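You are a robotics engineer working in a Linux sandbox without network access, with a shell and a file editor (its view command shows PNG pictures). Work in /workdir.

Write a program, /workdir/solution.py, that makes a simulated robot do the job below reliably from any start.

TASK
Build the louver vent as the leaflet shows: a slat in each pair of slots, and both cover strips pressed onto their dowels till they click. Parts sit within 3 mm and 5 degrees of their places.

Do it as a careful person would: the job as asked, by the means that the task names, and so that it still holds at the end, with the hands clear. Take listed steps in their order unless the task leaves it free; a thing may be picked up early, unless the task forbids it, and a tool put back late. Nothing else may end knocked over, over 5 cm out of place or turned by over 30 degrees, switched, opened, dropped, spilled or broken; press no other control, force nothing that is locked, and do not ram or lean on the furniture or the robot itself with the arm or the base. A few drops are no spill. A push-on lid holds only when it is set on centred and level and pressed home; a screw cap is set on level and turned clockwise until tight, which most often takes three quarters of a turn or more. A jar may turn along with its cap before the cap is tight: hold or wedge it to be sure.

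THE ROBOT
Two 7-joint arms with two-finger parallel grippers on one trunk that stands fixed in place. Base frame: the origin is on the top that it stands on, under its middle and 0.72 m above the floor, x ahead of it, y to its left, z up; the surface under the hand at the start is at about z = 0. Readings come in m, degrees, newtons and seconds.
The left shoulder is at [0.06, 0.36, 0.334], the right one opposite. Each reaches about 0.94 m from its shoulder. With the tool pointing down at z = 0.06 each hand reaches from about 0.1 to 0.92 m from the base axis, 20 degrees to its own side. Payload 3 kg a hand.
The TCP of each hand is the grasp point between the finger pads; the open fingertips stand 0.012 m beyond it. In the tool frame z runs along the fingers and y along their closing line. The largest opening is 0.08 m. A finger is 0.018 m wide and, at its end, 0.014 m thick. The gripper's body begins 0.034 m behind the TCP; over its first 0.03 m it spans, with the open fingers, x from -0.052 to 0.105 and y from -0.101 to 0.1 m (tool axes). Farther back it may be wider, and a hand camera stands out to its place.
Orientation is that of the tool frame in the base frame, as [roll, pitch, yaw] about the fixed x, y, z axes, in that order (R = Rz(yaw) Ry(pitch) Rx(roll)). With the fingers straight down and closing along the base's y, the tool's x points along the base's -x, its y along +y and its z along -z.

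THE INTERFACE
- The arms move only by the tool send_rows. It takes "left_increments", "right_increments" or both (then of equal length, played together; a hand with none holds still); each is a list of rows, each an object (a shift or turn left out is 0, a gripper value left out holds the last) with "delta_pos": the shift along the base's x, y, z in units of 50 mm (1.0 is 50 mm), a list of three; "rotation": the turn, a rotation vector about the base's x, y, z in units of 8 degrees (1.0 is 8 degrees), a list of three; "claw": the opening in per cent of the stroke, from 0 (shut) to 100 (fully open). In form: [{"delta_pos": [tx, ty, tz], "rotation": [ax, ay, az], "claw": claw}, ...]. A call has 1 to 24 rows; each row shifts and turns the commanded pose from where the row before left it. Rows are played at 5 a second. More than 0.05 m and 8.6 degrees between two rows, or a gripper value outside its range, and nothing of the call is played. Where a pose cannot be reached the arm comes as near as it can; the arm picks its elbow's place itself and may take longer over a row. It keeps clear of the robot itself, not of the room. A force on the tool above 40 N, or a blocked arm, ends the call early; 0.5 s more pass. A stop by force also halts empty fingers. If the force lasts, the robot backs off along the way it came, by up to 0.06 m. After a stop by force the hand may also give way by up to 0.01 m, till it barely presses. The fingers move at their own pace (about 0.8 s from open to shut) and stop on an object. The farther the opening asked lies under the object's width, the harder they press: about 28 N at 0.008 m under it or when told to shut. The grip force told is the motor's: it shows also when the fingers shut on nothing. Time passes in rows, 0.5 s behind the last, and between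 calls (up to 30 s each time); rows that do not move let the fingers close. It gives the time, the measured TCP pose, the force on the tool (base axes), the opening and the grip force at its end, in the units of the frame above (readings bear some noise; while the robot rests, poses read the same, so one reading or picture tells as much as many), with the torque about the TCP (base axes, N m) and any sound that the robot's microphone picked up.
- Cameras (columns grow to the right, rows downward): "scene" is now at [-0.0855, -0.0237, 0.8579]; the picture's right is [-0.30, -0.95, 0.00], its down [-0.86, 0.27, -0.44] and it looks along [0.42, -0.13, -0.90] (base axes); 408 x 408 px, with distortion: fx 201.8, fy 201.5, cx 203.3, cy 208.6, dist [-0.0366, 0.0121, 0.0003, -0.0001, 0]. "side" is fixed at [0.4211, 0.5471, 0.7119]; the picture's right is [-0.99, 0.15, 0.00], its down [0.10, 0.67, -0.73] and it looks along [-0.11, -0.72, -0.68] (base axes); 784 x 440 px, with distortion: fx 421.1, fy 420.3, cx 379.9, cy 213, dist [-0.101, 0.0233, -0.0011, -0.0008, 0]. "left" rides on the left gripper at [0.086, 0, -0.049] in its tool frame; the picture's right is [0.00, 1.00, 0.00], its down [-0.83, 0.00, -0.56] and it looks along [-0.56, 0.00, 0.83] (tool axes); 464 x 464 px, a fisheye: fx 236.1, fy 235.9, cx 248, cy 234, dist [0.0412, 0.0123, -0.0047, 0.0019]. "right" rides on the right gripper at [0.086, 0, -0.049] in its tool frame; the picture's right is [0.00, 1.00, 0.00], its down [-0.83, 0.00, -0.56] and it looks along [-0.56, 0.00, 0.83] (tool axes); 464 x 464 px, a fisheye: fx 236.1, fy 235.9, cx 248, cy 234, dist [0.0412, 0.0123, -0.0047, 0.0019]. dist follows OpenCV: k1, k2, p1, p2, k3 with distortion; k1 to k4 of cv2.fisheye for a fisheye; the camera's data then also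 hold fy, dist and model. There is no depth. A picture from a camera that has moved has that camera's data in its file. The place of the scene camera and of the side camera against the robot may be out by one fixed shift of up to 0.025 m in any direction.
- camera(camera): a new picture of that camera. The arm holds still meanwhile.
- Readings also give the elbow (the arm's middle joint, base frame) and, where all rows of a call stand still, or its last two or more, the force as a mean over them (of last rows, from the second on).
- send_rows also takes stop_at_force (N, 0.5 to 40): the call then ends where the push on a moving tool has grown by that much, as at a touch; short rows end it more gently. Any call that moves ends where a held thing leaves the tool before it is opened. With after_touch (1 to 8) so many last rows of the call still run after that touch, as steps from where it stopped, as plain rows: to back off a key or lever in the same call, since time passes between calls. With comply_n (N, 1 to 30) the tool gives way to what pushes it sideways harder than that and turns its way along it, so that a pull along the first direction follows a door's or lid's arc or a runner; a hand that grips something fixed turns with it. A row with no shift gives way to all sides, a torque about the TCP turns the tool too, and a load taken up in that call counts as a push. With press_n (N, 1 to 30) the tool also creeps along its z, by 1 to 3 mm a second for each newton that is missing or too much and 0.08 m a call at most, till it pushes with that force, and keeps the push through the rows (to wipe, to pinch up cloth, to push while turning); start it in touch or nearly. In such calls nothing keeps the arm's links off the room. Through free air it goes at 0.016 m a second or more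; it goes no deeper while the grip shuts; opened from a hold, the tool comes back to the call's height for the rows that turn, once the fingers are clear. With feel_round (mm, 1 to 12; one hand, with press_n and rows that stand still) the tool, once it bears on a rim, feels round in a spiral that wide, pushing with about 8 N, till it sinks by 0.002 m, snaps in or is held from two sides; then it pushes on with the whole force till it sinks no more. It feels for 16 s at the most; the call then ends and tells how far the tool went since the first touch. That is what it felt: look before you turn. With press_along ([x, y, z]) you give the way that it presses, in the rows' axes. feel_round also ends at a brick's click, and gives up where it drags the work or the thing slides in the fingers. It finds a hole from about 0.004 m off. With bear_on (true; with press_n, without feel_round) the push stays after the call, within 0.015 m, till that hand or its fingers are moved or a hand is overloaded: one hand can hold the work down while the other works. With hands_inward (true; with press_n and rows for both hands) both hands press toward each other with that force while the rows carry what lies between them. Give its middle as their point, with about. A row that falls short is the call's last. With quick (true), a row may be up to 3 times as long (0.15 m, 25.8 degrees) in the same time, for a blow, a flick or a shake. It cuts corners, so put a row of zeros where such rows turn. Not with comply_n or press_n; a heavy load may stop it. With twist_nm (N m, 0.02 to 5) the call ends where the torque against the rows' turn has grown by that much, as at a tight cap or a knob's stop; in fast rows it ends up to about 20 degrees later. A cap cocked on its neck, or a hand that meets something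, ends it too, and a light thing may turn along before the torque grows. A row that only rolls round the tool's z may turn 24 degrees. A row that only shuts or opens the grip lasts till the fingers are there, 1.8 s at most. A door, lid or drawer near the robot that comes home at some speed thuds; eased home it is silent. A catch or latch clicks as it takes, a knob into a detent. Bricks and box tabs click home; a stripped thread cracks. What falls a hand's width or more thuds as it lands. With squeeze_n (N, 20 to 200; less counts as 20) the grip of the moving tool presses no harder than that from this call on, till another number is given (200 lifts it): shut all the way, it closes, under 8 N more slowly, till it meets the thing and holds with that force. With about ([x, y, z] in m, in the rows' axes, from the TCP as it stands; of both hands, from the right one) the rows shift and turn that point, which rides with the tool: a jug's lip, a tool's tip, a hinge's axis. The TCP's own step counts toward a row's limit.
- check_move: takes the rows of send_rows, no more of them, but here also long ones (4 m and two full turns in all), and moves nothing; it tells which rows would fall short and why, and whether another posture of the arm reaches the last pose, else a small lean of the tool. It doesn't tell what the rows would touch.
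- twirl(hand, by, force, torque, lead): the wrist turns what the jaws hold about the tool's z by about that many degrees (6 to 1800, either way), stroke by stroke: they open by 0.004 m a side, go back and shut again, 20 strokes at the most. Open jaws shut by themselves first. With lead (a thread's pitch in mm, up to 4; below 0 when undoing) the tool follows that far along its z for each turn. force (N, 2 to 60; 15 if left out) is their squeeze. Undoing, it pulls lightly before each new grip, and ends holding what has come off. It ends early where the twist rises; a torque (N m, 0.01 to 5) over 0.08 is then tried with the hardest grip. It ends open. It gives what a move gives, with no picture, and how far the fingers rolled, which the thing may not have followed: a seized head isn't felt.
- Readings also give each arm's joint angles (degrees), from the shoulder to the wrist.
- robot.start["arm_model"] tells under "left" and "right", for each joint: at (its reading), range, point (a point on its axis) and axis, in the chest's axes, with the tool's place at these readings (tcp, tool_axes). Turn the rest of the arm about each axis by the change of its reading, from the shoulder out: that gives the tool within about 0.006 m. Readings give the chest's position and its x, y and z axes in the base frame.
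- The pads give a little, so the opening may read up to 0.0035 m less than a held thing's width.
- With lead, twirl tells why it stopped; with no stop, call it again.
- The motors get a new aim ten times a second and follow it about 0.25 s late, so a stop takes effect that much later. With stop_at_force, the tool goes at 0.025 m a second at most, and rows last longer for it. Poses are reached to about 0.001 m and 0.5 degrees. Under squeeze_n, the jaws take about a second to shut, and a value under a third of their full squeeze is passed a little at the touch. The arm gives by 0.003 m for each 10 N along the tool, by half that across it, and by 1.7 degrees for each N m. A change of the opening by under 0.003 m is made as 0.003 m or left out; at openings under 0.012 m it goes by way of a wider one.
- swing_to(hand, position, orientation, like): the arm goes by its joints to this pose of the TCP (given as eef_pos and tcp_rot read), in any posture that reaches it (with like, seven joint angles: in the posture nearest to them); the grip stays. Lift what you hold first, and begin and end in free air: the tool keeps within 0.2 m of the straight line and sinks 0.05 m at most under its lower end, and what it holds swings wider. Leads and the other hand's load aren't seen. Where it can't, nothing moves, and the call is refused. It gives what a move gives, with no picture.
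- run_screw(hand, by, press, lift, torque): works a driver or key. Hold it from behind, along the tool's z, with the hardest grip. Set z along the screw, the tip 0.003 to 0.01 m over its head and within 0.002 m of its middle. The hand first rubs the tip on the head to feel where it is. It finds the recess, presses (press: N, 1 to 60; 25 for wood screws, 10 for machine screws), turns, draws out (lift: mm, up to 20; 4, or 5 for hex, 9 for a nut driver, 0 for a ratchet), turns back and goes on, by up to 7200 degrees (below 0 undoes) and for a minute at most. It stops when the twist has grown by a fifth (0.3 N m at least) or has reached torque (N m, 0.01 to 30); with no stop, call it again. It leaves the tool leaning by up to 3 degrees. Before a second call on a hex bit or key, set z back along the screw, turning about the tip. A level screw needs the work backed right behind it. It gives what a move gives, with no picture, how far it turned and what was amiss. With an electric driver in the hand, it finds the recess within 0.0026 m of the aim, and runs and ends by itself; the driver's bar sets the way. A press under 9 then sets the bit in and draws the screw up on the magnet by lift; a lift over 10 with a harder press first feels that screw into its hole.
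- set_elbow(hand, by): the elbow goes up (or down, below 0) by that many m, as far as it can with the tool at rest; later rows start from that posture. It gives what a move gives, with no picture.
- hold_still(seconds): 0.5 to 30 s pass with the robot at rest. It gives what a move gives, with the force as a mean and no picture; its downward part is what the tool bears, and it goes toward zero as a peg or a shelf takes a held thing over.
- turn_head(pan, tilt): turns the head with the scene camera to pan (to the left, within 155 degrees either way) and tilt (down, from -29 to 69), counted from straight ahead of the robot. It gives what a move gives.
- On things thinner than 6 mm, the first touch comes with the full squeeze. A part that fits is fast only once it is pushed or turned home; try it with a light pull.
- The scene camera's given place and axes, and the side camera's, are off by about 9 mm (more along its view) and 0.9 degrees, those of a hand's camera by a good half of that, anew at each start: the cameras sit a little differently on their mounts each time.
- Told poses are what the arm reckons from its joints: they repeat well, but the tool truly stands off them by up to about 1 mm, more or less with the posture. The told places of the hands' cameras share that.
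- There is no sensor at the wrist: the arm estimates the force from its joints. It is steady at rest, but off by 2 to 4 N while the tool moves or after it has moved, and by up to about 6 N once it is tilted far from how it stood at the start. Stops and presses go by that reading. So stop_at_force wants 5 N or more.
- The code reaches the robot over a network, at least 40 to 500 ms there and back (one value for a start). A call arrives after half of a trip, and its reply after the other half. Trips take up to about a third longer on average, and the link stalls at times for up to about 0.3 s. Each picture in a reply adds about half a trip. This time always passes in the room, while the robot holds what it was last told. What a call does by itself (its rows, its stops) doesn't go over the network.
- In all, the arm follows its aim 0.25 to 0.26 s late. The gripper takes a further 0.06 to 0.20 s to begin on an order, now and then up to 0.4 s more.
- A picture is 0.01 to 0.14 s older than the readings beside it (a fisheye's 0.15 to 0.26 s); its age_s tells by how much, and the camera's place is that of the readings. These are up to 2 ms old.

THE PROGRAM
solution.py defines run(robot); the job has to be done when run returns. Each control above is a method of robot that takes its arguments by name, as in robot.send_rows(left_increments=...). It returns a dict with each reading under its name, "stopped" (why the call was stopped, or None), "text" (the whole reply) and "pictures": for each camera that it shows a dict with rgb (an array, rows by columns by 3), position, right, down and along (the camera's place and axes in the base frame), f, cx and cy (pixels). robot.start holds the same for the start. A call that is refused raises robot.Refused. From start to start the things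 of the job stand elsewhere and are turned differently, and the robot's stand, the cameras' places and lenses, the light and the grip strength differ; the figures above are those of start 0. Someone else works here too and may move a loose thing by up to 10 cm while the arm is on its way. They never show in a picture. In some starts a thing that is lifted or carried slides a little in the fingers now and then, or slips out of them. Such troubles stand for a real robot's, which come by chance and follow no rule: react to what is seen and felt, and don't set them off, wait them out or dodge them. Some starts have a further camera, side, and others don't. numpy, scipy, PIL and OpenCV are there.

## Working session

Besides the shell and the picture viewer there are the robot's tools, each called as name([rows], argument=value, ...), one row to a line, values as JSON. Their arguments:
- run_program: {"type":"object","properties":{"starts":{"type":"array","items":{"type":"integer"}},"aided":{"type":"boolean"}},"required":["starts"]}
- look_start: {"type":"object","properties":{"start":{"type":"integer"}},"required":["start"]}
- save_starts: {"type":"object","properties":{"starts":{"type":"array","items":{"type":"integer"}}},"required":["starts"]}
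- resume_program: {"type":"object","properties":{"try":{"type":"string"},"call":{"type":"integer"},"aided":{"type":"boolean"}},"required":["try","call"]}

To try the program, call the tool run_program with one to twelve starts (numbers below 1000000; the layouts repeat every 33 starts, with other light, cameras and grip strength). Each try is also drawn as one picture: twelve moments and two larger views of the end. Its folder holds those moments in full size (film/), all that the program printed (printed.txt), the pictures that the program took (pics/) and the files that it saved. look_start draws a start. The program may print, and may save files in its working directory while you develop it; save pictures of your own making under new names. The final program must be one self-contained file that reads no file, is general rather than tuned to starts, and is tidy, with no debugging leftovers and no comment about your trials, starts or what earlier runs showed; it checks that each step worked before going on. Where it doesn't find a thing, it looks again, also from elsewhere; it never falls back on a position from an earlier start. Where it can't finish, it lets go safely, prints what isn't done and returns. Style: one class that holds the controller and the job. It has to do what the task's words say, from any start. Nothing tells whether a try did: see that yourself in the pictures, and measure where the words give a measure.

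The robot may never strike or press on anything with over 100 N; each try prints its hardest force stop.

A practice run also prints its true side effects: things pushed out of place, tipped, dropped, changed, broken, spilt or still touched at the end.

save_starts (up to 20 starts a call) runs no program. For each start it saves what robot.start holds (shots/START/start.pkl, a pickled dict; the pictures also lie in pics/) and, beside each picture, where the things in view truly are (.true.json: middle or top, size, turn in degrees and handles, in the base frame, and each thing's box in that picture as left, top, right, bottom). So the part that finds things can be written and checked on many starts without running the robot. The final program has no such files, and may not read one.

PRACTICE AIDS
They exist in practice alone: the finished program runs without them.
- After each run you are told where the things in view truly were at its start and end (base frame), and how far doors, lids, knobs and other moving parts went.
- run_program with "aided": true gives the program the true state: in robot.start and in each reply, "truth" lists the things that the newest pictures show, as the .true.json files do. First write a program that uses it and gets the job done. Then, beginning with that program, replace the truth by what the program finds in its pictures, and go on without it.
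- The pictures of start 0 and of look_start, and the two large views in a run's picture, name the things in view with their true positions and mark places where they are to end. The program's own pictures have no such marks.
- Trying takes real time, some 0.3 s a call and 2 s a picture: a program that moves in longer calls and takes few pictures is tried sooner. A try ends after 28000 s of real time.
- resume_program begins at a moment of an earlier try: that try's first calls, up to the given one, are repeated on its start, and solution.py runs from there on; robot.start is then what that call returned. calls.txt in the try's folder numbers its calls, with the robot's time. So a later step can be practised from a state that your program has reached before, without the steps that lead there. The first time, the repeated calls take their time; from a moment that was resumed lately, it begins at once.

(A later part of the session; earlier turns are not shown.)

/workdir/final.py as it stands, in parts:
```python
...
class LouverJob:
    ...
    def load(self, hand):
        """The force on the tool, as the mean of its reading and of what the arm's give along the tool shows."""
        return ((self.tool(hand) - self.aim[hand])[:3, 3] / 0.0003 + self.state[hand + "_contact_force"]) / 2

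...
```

View /workdir/runs/050_start147/film.png

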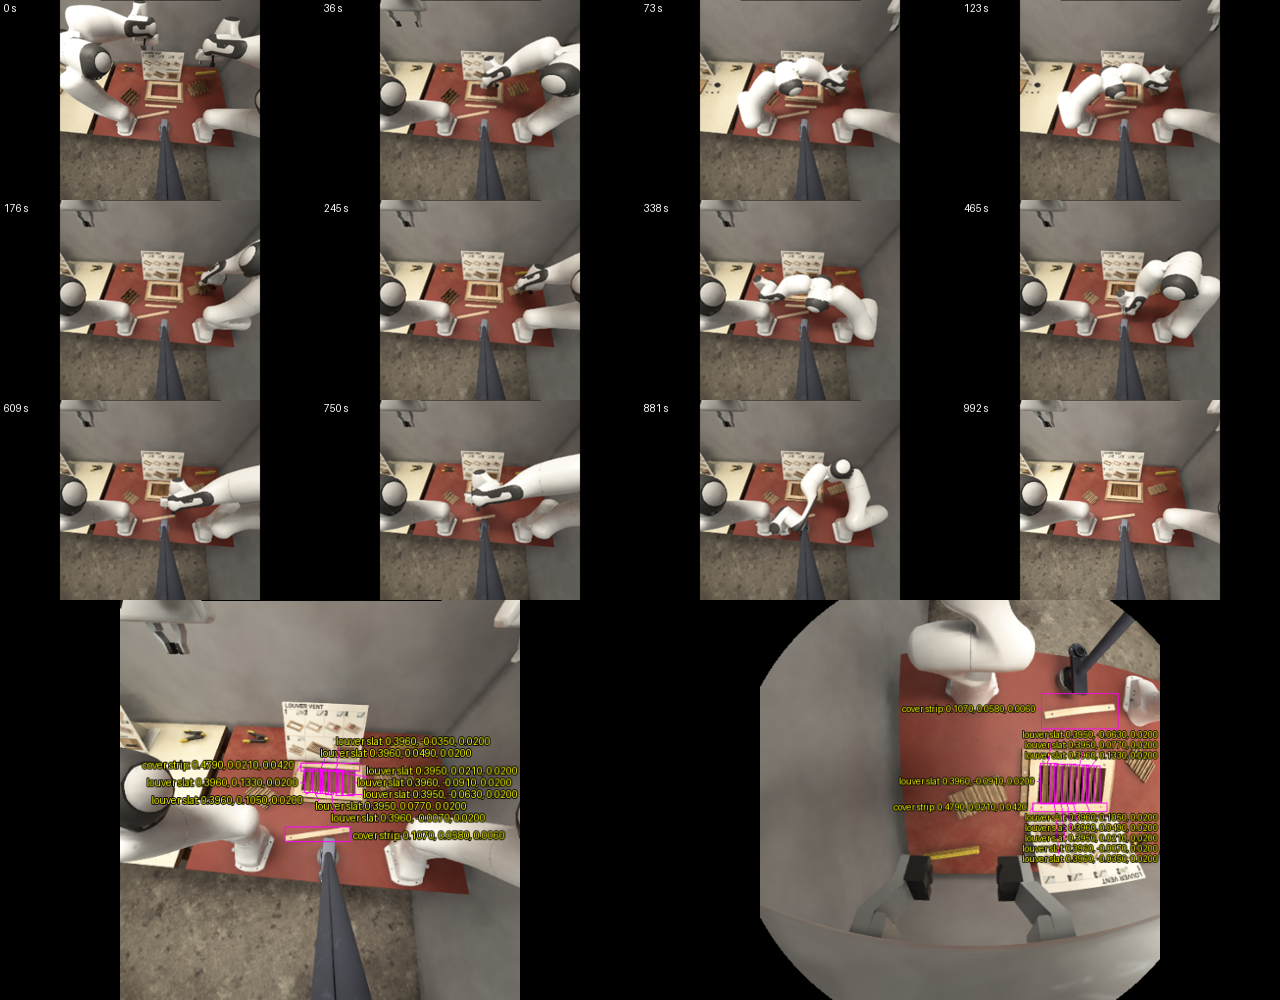

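```bash
cd /workdir && cat build.sh; cat dev.py | head -40; grep -rh "another posture" runs/*/printed.txt 2>/dev/null | head -3; python3 - <<'E'
import pickle
s=pickle.load(open('/workdir/runs/050_start147/log.pkl','rb'))[0]['start']
for h in ('left','right'): print(s['arm_model'][h]['range'], s['arm_model'][h]['point'])
E
grep -h "meet the robot\|swing failed\|near the" runs/0[3-5][0-9]*/events.txt | cut -c1-130 | awk '{$1="";print}' | sort | uniq | head -60
```

```text
#!/bin/bash
cd /workdir; cat src/10_head.py src/30_arm.py src/40_vision.py src/50_job.py > final.py
if [ "$1" = final ]; then cp final.py solution.py; else cat final.py src/90_dev.py > solution.py; echo "CFG = dict($1)" >> solution.py; fi
python3 -m py_compile solution.py && wc -l final.py; true
import importlib.util,sys,glob,time,os
from show import *
np.set_printoptions(suppress=True,linewidth=200,precision=2)
src=''.join(open(f'/workdir/src/{n}.py').read() for n in ('10_head','30_arm','40_vision','50_job'))
exec(compile(src,'sol','exec'))
def job(L):
    while L[0].get('parent'): L=load(L[0]['parent'])
    j=LouverJob(SimpleNamespace(start=L[0]['start']))
    j.mount={h:j.read_mount(h) for h in HANDS}; j.arm={h:j.read_arm(h) for h in HANDS}
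    j.views=[j.develop(e['hand'],e['pic'],e['tool'],e['opening']) for e in L[:2]]
    return j
def V(j,e): return j.develop(e['hand'],e['pic'],e['tool'],e['opening'])
RUNS=['010_start0']+[f'012_start{s}' for s in (28,7,16,1,3,4,5)]
def truth(e,name): return [t for t in e['truth'] if t['name']==name]
def g8(x,lo=0,hi=1): return np.clip((x-lo)/(hi-lo)*255,0,255).astype(np.uint8)
light=lambda v:v.light
brown=lambda v:v.brown
def six(T): return np.r_[T[:3,3]*1e3,Rotation.from_matrix(T[:3,:3]).as_rotvec(degrees=True)]
def calib(j,L,verbose=False,n=4):
    f=j.search(j.views,(0.35,0,0.025),0.5,0.005,range(0,180,4),j.frame_score,0.1,(0.3,0.2))[0][1]
    E=j.frame_edges(); j.frames={}
    t=[t for t in L[0]['start']['truth'] if t['name']=='louver frame'][0]; j.true=shift(*t['centre'][:2])@turn('z',t['yaw'])
    for h in HANDS:
        vs=[V(j,e) for e in L if e['tag']=='cal' and e['hand']==h][:n]
        c=at_height(j.search(vs[:1],f[:3,3],0.04,0.002,heading(f[:,0])+np.arange(-5,6),j.frame_score,0.1,(0.3,0.2))[0][1],0)
        r=[j.fit(vs[:1],E,light,c@turn('z',a)@shift(z=z),(.004,.004,.005,.7,.7,1.0)) for a in (0,180) for z in (-.009,0,.009)]
        b=max(r,key=lambda x:x.met)
        flat=shift(*b.pose[:2,3])@turn('z',heading(b.pose[:,0]))
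        m0=j.mount[h]; j.mount[h]=inv(vs[0].tool)@shift(z=-b.pose[2,3])@j.camera(vs[0])
        r2=j.fit(vs,E,light,flat,(.003,.003,.0001,.03,.03,.3),(.003,.5))
        j.mount[h]=j.mount[h]@r2.mount; m=inv(m0)@j.mount[h]
        r3=j.fit(vs,E,light,r2.pose,(.001,.001,.0001,.02,.02,.1),(.001,.2))
        j.mount[h]=j.mount[h]@r3.mount; j.frames[h]=r3.pose
        if verbose: print(' ',h[0],np.round([x.met for x in r+[r2,r3]],2),six(inv(j.true)@r3.pose),six(m@r3.mount),np.abs(six(r3.mount)).max().round(2))
def draw(j,v,items,scale=2,box=None):
    im=cv2.resize((v.rgb*(0.6+0.4*v.clear[...,None])).astype(np.uint8),None,fx=scale,fy=scale,interpolation=cv2.INTER_CUBIC)
    for (E,p),c in zip(items,[(0,255,0),(0,255,255),(255,0,255)]):
        for u,w in (j.project(v,carry(p,E[:,0]))+0.5)*scale-0.5:
            if 0<=u<im.shape[1] and 0<=w<im.shape[0]: cv2.circle(im,(int(round(u)),int(round(w))),1,c,-1)
    return im if box is None else np.ascontiguousarray(im[box[1]*scale:box[3]*scale,box[0]*scale:box[2]*scale])
[[-164.0, 164.0], [-99.0, 99.0], [-164.0, 164.0], [6.0, 174.0], [-164.0, 164.0], [-33.0, 179.0], [-209.0, 119.0]] [[0.06, 0.36, 0.0], [0.06, 0.36, 0.0], [0.0924, 0.3535, 0.3143], [0.1709, 0.3297, 0.3057], [0.5379, 0.2178, 0.2216], [0.5379, 0.2178, 0.2216], [0.6221, 0.1918, 0.1147]]
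[[-164.0, 164.0], [-99.0, 99.0], [-164.0, 164.0], [6.0, 174.0], [-164.0, 164.0], [-33.0, 179.0], [-209.0, 119.0]] [[0.06, -0.36, 0.0], [0.06, -0.36, 0.0], [-0.0372, -0.3656, 0.3007], [0.0406, -0.3546, 0.326], [0.4118, -0.308, 0.2067], [0.4118, -0.308, 0.2067], [0.4992, -0.2975, 0.0997]]
 move<drag<fetch_or_drag r [94.2, 53.2, 31.1] [179.9, -15.1, -165.7] F=[-1.7, 0.6, 0.7] o=0.0 q=[74, 20, 10, 146, 30, 22, 40]
 move<travel<fetch l [62.4, 128.7, 124.8] [160.2, -19.1, 100.2] F=[0.7, -1.1, 0.4] o=0.0343 q=[86, -16, 12, 170, -13, 50, 25]
 move<travel<fetch r [111.7, 162.7, 93.9] [179.8, 0.3, 106.1] F=[-0.6, -0.2, 0.0] o=0.0341 q=[80, 20, 4, 132, -4, 28, -199] [
 move<travel<fetch r [112.0, 162.9, 94.0] [-180.0, 0.0, 105.9] F=[-2.5, 1.8, -0.7] o=0.034 q=[80, 20, 4, 132, -3, 28, -199] [
 move<travel<fetch r [112.1, 162.6, 93.9] [179.9, 0.2, 106.0] F=[0.7, 1.2, 1.1] o=0.034 q=[80, 20, 4, 132, -4, 28, -199] ["ri
 move<travel<fetch r [112.2, 160.9, 91.2] [179.8, 0.2, 105.8] F=[0.4, -0.8, -0.3] o=0.0339 q=[79, 20, 5, 132, -4, 27, -199] [
 move<travel<fetch r [112.3, 160.5, 91.6] [-179.9, 0.1, 105.8] F=[1.3, -0.1, -0.2] o=0.0339 q=[80, 20, 4, 132, -3, 28, -199]
 move<travel<fetch r [49.1, 145.3, 98.8] [161.7, 9.6, 102.8] F=[-0.8, 0.9, -0.1] o=0.0344 q=[25, 67, 79, 125, -84, 88, -138]
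 swing failed left [ 0.269 -0.43 0.125]
 swing failed left [ 0.271 -0.431 0.125]
 swing failed left [ 0.275 -0.429 0.125]
 swing failed left [ 0.276 -0.431 0.125]
 swing failed left [ 0.279 -0.404 0.125]
 swing failed left [ 0.279 -0.405 0.125]
 swing failed left [ 0.28 -0.404 0.125]
 swing failed left [ 0.28 -0.406 0.125]
 swing failed left [ 0.28 -0.407 0.125]
 swing failed left [ 0.281 -0.405 0.125]
 swing failed left [ 0.371 -0.319 0.22 ]
 swing failed left [ 0.396 -0.262 0.125]
 swing failed left [0.393 0.464 0.125]
 swing failed right [ 0.34 -0.36 0.66]
 swing failed right [ 0.382 -0.582 0.125]
 swing failed right [ 0.391 -0.297 0.22 ]
 swing failed right [ 0.443 -0.313 0.125]
 swing failed right [0.068 0.151 0.125]
 swing failed right [0.072 0.137 0.125]
 swing failed right [0.075 0.134 0.125]
 swing failed right [0.076 0.119 0.125]
 swing failed right [0.094 0.099 0.125]
 swing failed right [0.107 0.18 0.125]
 swing failed right [0.118 0.209 0.125]
 swing failed right [0.123 0.201 0.125]
 swing failed right [0.131 0.194 0.125]
 swing failed right [0.133 0.194 0.125]
 swing failed right [0.145 0.175 0.125]
 swing failed right [0.148 0.18 0.125]
 swing failed right [0.263 0.33 0.125]
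 swing failed right [0.264 0.331 0.125]
 swing failed right [0.264 0.334 0.125]
 swing failed right [0.265 0.329 0.125]
 swing failed right [0.265 0.333 0.125]
 swing failed right [0.274 0.319 0.125]
 swing failed right [0.274 0.405 0.125]
 swing failed right [0.276 0.334 0.125]
 swing failed right [0.276 0.354 0.125]
 swing failed right [0.346 0.343 0.125]
 swing failed right [0.372 0.287 0.22 ]
 swing failed right [0.375 0.34 0.22 ]
```

```bash
cd /workdir && cat src/10_head.py src/30_arm.py
```

```text
"""Build the louver vent: nine slats into their slots, then two cover strips onto their dowels.

Poses are 4 x 4 matrices in the base frame, lengths are in m and angles in degrees.
The frame's x runs along its rails, toward the end that the slats lean to; its origin is on the bench.
A loose part's origin is the middle of its upper side, with x along it and z down, like the tool's.
"""
import functools
import itertools
import math
from types import SimpleNamespace

import cv2
import numpy as np
from scipy.spatial.transform import Rotation

HANDS = ("left", "right")

# The frame: half sizes outside and inside, its slots and its dowels.
FRAME_TOP, FRAME_OUT, FRAME_IN = 0.036, (0.177, 0.105), (0.142, 0.070)
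SLOTS, SLOT_PITCH, FIRST_MOUTH, MOUTH, SLOT_BACK = 9, 0.028, 0.1275, 0.009, 0.078
DOWEL, DOWEL_X, DOWEL_Y, HOLE = (0.006, 0.006, 0.011), 0.130, 0.083, 0.0068
HOME_X, HOME_Z = 0.112, 0.020
# The parts (a slat on its edge, a slat lying flat, a cover strip): length, width along the closing line, height.
SLAT, FLAT, STRIP = (0.155, 0.006, 0.0385), (0.155, 0.0385, 0.006), (0.320, 0.026, 0.012)
CHAMFER, SLAT_TOP = 0.0015, 0.0505
# The leaflet, which stands like a tent: the depth and the width of its foot, and the height of its sheets.
LEAFLET = (0.193, 0.42, 0.28)
# A spot on a part that the shut fingertips bear on, to drag it.
SPOT = (0.0, 0.0, 0.0)
# The hand: how far its fingertips stand beyond the TCP, and the box of its body.
FINGERTIP, BODY = 0.012, ((-0.032, 0.032), (-0.101, 0.101), (-0.10, -0.034))
# The TCP's height when it carries a part, when the arm swings, when it surveys the bench and when it waits.
CARRY, SWING, SURVEY, PARK = 0.105, 0.125, 0.50, 0.66
# The middle of what the arms can reach, round which the bench is searched.
MIDDLE = (0.35, 0.0)


def shift(x=0.0, y=0.0, z=0.0):
    pose = np.eye(4)
    pose[:3, 3] = x, y, z
    return pose


def turn(axis, degrees):
    pose = np.eye(4)
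    pose[:3, :3] = Rotation.from_euler(axis, degrees, degrees=True).as_matrix()
    return pose


def nudge(step):
    """The pose for a shift (m) followed by a rotation vector (rad), or a stack of such poses."""
    pose = np.tile(np.eye(4), (*step.shape[:-1], 1, 1))
    pose[..., :3, 3], pose[..., :3, :3] = step[..., :3], Rotation.from_rotvec(step[..., 3:]).as_matrix()
    return pose


def rigid(columns, position):
    """The pose at a position whose axes are nearest to these columns."""
    u, _, vt = np.linalg.svd(np.stack(columns, axis=1))
    pose = shift(*position)
    pose[:3, :3] = u @ vt
    return pose


def carry(pose, points):
    return np.asarray(points, float) @ pose[:3, :3].T + pose[:3, 3]


def between(a, b):
    """The shift and the rotation vector (degrees) from pose a to pose b, in the base's axes."""
    return b[:3, 3] - a[:3, 3], Rotation.from_matrix(b[:3, :3] @ a[:3, :3].T).as_rotvec(degrees=True)


def stepped(pose, move, rotation):
    """A pose after a shift and a turn (degrees) along the base's axes."""
    result = shift(*(pose[:3, 3] + move))
    result[:3, :3] = Rotation.from_rotvec(rotation, degrees=True).as_matrix() @ pose[:3, :3]
    return result


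def apart(a, b):
    return tuple(float(np.linalg.norm(v)) for v in between(a, b))


def raised(pose, dz):
    return shift(z=dz) @ pose


def at_height(pose, z):
    return raised(pose, z - pose[2, 3])


def level(pose, z):
    """The pose with the same place and heading at a height, with its z straight up."""
    return shift(*pose[:2, 3], z) @ turn("z", heading(pose[:, 0]))


def block(pose, size):
    """Points that fill a box whose origin is the middle of its upper side."""
    spans = (-size[0] / 2, size[0] / 2), (-size[1] / 2, size[1] / 2), (0, size[2])
    grid = np.meshgrid(*(np.linspace(low, high, 2 + int((high - low) / 0.007)) for low, high in spans))
    return carry(pose, np.stack(grid, axis=-1).reshape(-1, 3))


def heading(v):
    return math.degrees(math.atan2(v[1], v[0]))


def best_of(fits):
    return max(fits, key=lambda fit: fit.met)


inv = np.linalg.inv
# Two ways to turn z down: with x reversed, and with x kept.
DOWN, OVER = turn("y", 180), turn("x", 180)
BODY_POINTS = np.array(list(itertools.product(*(np.linspace(*span, count) for span, count in zip(BODY, (3, 11, 3))))))
# Blends of (brown, light) in which the edges of a strip, the frame, a held slat and a slat in its stand show best.
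LIGHT, PALE, BROWN, WOOD = (0, 1), (-1, 1), (1, 0), (1, 0.5)
# Ways to hold a part, as (cost, its pose in the tool's frame).
# Pitched and off-centre ones serve near a shoulder, and where only one end of a part stands out.
GRIPS = {
    SLAT: [(cost, turn("y", -pitch) @ shift(x, 0, -0.003))
           for cost, x, pitch in ((0, 0, 0), (0.25, 0.01, 6), (0.5, 0.015, 12), (0.7, 0.02, 18), (1.2, 0.025, 24),
                                  (0.9, 0, -10), (4, -0.03, -8), (5, -0.05, -16), (6, 0.05, 16))],
    FLAT: [(cost + abs(pitch) / 25 + abs(roll) / 20,
            turn("y", -pitch) @ shift(side * x, 0, 0.007 - 0.00032 * abs(roll))
            @ turn("x", roll) @ shift(z=-FLAT[2] / 2))
           for cost, x in ((0, 0.05), (0.2, 0.058), (0.4, 0.066), (0, 0.012), (0, 0.032))
           for side, pitch, roll in itertools.product((-1, 1), (0, 15, -15), (0, 10, -10, 18, -18))],
    STRIP: [(abs(x - 0.05) * 15 + abs(pitch) / 25, turn("y", -pitch) @ shift(-x, 0, 0.0015 + 0.00016 * abs(pitch)))
            for x in (0.035, 0.05, 0.07, 0.085, 0.1) for pitch in (0, 10, 20, -10) if x > 0.04 or pitch > 0],
    SPOT: [(abs(x) * 30 + abs(pitch) / 25, turn("y", -pitch) @ shift(z=FINGERTIP) @ turn("z", yaw) @ shift(x))
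           for x in (0, -0.025, 0.025) for yaw in (0, 90) for pitch in (0, 15)],
}
# How wide the fingers open for a part, and from how far the hand looks at it before it grips.
OPENING, HOVER = {SLAT: 0.026, FLAT: 0.047, STRIP: 0.034, SPOT: 0.0}, {SLAT: 0.04, FLAT: 0.06, STRIP: 0.06}


class LouverJob:
    """Drives both arms and their cameras through the job."""

    def __init__(self, robot):
        self.robot = robot
        self.state = robot.start
        self.aim = {hand: self.tool(hand) for hand in HANDS}
        self.arm = {hand: self.read_arm(hand) for hand in HANDS}
        self.mount = {hand: self.read_mount(hand) for hand in HANDS}
        self.parked, self.heard, self.bench_colour = {}, "", {}
        self.frame, self.frames, self.bench, self.leaflet = None, {}, None, None
        self.slats, self.strips, self.grooves, self.empty, self.covers = [], [], [], list(range(SLOTS)), []
        self.lost, self.put_off, self.barred, self.searched, self.tried = None, [], [], [], []
        self.chance = np.random.default_rng(0)

    # ---------------------------------------------------------------- the arms' reach

    def read_arm(self, hand):
        model, chest = self.state["arm_model"][hand], np.array(self.state["chest position"])
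        axes, points = np.array(model["axis"]), np.array(model["point"]) + chest
        return SimpleNamespace(
            at=np.array(model["at"]), limits=np.array(model["range"]), points=points, shoulder=points[0],
            axes=axes / np.linalg.norm(axes, axis=1, keepdims=True),
            tool=rigid(np.array(model["tool_axes"]), model["tcp"] + chest))

    def read_mount(self, hand):
        picture = self.state["pictures"][hand]
        camera = rigid([picture["right"], picture["down"], picture["along"]], picture["position"])
        return inv(self.tool(hand)) @ camera

    def forward(self, hand, joints):
        """The tool's pose and its Jacobian at these joint angles."""
        arm, pose, points, axes = self.arm[hand], np.eye(4), [], []
        turns = Rotation.from_rotvec(arm.axes * (joints - arm.at)[:, None], degrees=True).as_matrix()
        for point, axis, rotation in zip(arm.points, arm.axes, turns):
            points.append(carry(pose, point))
            axes.append(pose[:3, :3] @ axis)
            step = shift(*(point - rotation @ point))
            step[:3, :3] = rotation
            pose = pose @ step
        pose, axes = pose @ arm.tool, np.array(axes)
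        return pose, np.vstack([np.cross(axes, pose[:3, 3] - points).T, 0.3 * axes.T])

    def posture(self, hand, pose):
        """The joint angles that reach a pose with the elbow upright, or None."""
        arm = self.arm[hand]
        joints = np.array([0.0, 10.0, 0.0, 125.0, 0.0, 45.0, 0.0])
        joints[0] = arm.axes[0, 2] * heading(pose[:3, 3] - arm.shoulder)
        start = self.forward(hand, joints)[0]
        joints[6] = -arm.axes[0, 2] * (heading(pose[:3, 0]) - heading(start[:3, 0]))
        middle = arm.limits[6].mean()
        joints[6] = (joints[6] - middle + 180) % 360 - 180 + middle
        for _ in range(25):
            reached, jacobian = self.forward(hand, joints)
            move, rotation = between(reached, pose)
            error = np.r_[move, 0.3 * np.radians(rotation)]
            if np.linalg.norm(error) < 0.001:
                return joints
            jacobian[:, 2] = 0
            step = np.degrees(jacobian.T @ np.linalg.solve(jacobian @ jacobian.T + 1e-4 * np.eye(6), error))
            joints = joints + step / max(1.0, np.abs(step).max() / 20)
        return None

    def strain(self, hand, *poses):
        """0 for poses in easy reach, about 1 at the edge of it, infinite beyond it or against the robot."""
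        worst, limits, wanted = 0.0, self.arm[hand].limits, np.array([30, 20, 30, 14, 40, 30, 35])
        for pose in poses:
            body = carry(pose, BODY_POINTS)
            if (np.hypot(body[:, 0], body[:, 1]) < np.where(body[:, 2] < 0.09, 0.056, 0.03)).any():
                return math.inf
            if any((np.linalg.norm((body - arm.shoulder)[:, :2], axis=1) < 0.106).any() for arm in self.arm.values()):
                return math.inf
            joints = self.posture(hand, pose)
            if joints is None:
                return math.inf
            near_limit = np.max(1 - np.minimum(joints - limits[:, 0], limits[:, 1] - joints) / wanted) / 0.85
            stretched, wrist_straight = (55 - joints[3]) / 30, (14 - joints[5]) / 20
            forearm = np.linspace(self.arm[hand].shoulder, carry(pose, (0, 0, -0.21)), 20)
            round_trunk = min(0.9, (0.13 - np.hypot(forearm[:, 0], forearm[:, 1]).min()) / 0.07)
            near_other = (0.25 - np.linalg.norm((forearm[-1] - self.arm[self.other(hand)].shoulder)[:2])) / 0.06
            worst = max(worst, near_limit, stretched, wrist_straight, round_trunk, near_other)
        return worst if worst < 1 else math.inf

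    # ---------------------------------------------------------------- moving

    def tool(self, hand):
        return shift(*self.state[hand + "_eef_pos"]) @ turn("xyz", self.state[hand + "_tcp_rot"])

    def opening(self, hand):
        return self.state[hand + "_opening"]

    def load(self, hand):
        """The force on the tool, as the mean of its reading and of what the arm's give along the tool shows."""
        return ((self.tool(hand) - self.aim[hand])[:3, 3] / 0.0003 + self.state[hand + "_contact_force"]) / 2

    @staticmethod
    def rows(start, poses, step, angle):
        rows = []
        for pose in poses:
            move, rotation = between(start, pose)
            count = max(1, math.ceil(max(np.linalg.norm(move) / step, np.linalg.norm(rotation) / angle)))
            rows += [{"delta_pos": (move / count / 0.05).tolist(), "rotation": (rotation / count / 8).tolist()}
                     for _ in range(count)]
            start = pose
        return rows

    def note(self, reply):
        self.state = reply
        self.heard += str(reply.get("heard") or "")

    def send(self, hand, rows, **options):
        try:
            self.note(self.robot.send_rows(**{hand + "_increments": rows}, **options))
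        except self.robot.Refused as reason:
            self.state = {**self.state, "stopped": str(reason)}

    def arrived(self, hand, aim):
        distance, rotation = apart(self.tool(hand), aim)
        there = not self.state["stopped"] and distance < 0.008 and rotation < 3
        self.aim[hand] = aim if there and "out of reach" not in self.state["text"] else self.tool(hand)
        self.parked.pop(hand, None)
        return there

    def move(self, hand, *poses, step=0.03, angle=7.5, **options):
        """Goes through the poses in straight lines; tells whether the last one was reached."""
        rows = self.rows(self.aim[hand], poses, step, angle)
        for first in range(0, len(rows), 24):
            batch, aim = rows[first:first + 24], self.aim[hand]
            for row in batch:
                aim = stepped(aim, np.multiply(row["delta_pos"], 0.05), np.multiply(row["rotation"], 8))
            self.send(hand, batch, **options)
            if not self.arrived(hand, aim):
                return False
        return True

    def swing(self, hand, pose):
        """Goes to a pose by the joints, with the elbow upright."""
        joints = self.posture(hand, pose)
        if joints is None:
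            return False
        orientation = Rotation.from_matrix(pose[:3, :3]).as_euler("xyz", degrees=True)
        try:
            self.note(self.robot.swing_to(
                hand=hand, position=pose[:3, 3].tolist(), orientation=orientation.tolist(), like=joints.tolist()))
        except self.robot.Refused:
            return False
        return self.arrived(hand, pose)

    def settle(self, hand, pose, tolerance=0.0004):
        """Goes to a pose in free air and trims it until the arm reads it; each try comes in along the tool."""
        aim = pose
        for _ in range(4):
            self.move(hand, aim @ shift(z=-0.004), aim, aim, step=0.015)
            move, rotation = between(self.tool(hand), pose)
            blocked = np.linalg.norm(move) > 0.003
            if blocked or np.linalg.norm((move @ pose[:3, :3])[:2]) < tolerance and np.linalg.norm(rotation) < 0.2:
                break
            aim = stepped(aim, 0.7 * move, 0.7 * rotation)

    def grip(self, hand, opening):
        self.send(hand, [{"claw": opening / 0.0008}])

    @staticmethod
    def other(hand):
        return HANDS[1 - HANDS.index(hand)]

    def gate(self, hand, pose, height=SWING):
        """The pose above this one from which the hand moves clear of the parts, the robot and the leaflet."""
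        pose = at_height(pose, max(pose[2, 3], height))
        if self.frame is None or pose[2, 3] > 0.3:
            return pose
        beyond = (pose[:3, 3] - self.frame[:3, 3]) @ self.away()
        back = max(beyond, 0) if np.hypot(*pose[:2, 3]) > 0.25 else np.hypot(*pose[:2, 3]) - 0.25
        gate = shift(*-back * self.away()) @ pose
        out = (gate[:3, 3] - self.arm[self.other(hand)].shoulder) * (1, 1, 0)
        gate = shift(*out * max(0.26 / np.linalg.norm(out) - 1, 0)) @ gate
        return gate if self.strain(hand, gate) < math.inf else pose

    def away(self):
        """The direction across the frame that leads away from the robot."""
        return self.frame[:3, 1] * np.sign(self.frame[:3, 1] @ self.frame[:3, 3])

    def withdraw(self, hand, height=SWING):
        here, gate = self.aim[hand], self.gate(hand, self.aim[hand], height)
        return apart(here, gate)[0] < 0.002 or self.move(hand, at_height(here, gate[2, 3]), gate)

    def travel(self, hand, goal):
        """Swings across the bench to a goal, with the other arm out of the way."""
        self.park(self.other(hand))
        self.withdraw(hand)
        gate = self.gate(hand, goal)
        halfway = stepped(self.aim[hand], *np.divide(between(self.aim[hand], gate), 2))
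        if not (self.swing(hand, gate) or self.swing(hand, halfway) and self.swing(hand, gate)):
            return False
        return apart(gate, goal)[0] < 0.001 or self.move(hand, at_height(goal, gate[2, 3]), goal)

    def sweep(self, hand, grip, goal):
        """Takes a held part straight to a goal, turning it about its middle the way that the wrist can follow."""
        start, joints = self.aim[hand] @ grip, self.posture(hand, goal @ inv(grip))
        if joints is None:
            return False
        change, yaw = joints - self.state[hand + "_joint angles"], heading(goal[:, 0]) - heading(start[:, 0])
        yaw += 360 * round((self.arm[hand].axes[0, 2] * (change[0] - change[6]) - yaw) / 360)
        move, tilt = between(start, stepped(goal, 0, (0, 0, -yaw)))
        shares = np.linspace(0, 1, 2 + int(abs(yaw) / 21))[1:]
        path = [stepped(stepped(start, share * move, share * tilt), 0, (0, 0, share * yaw)) for share in shares]
        return self.move(hand, *(pose @ inv(grip) for pose in path))

    def bring(self, plan, *places):
        """Carries the held part low over the places and down to the last one; tells whether it got there."""
        hand, tool = plan.hand, inv(plan.grip)
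        self.park(self.other(hand))
        if not self.withdraw(hand, CARRY):
            return False
        if all(self.sweep(hand, plan.grip, raised(place, max(CARRY - (place @ tool)[2, 3], 0))) for place in places):
            return apart(self.aim[hand], places[-1] @ tool)[0] < 0.001 or self.move(hand, places[-1] @ tool)
        return plan.size != STRIP and self.opening(hand) > 0.003 and self.travel(hand, places[-1] @ tool)

    def bear(self, hand, rows, force, **options):
        """Pushes down with a force through the rows."""
        self.send(hand, rows, press_n=force, press_along=[0, 0, -1], **options)
        self.aim[hand] = self.tool(hand)

    def lift_off(self, hand):
        """Takes the push away and lifts the hand clear."""
        for _ in range(2):
            self.move(hand, raised(self.aim[hand], 0.03), step=0.035)
            self.aim[hand] = self.tool(hand)
            if not self.state["stopped"]:
                break

    def park(self, hand, height=PARK):
        """Raises a hand in front of its shoulder, out of the other's way."""
        if self.parked.get(hand) != height:
            x, y, _ = self.arm[hand].shoulder
            pose = shift(x + 0.28, y, height) @ DOWN @ turn("y", 20)
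            self.withdraw(hand)
            if self.swing(hand, pose) or self.move(hand, raised(self.aim[hand], 0.15)) and self.swing(hand, pose):
                self.parked[hand] = height
```

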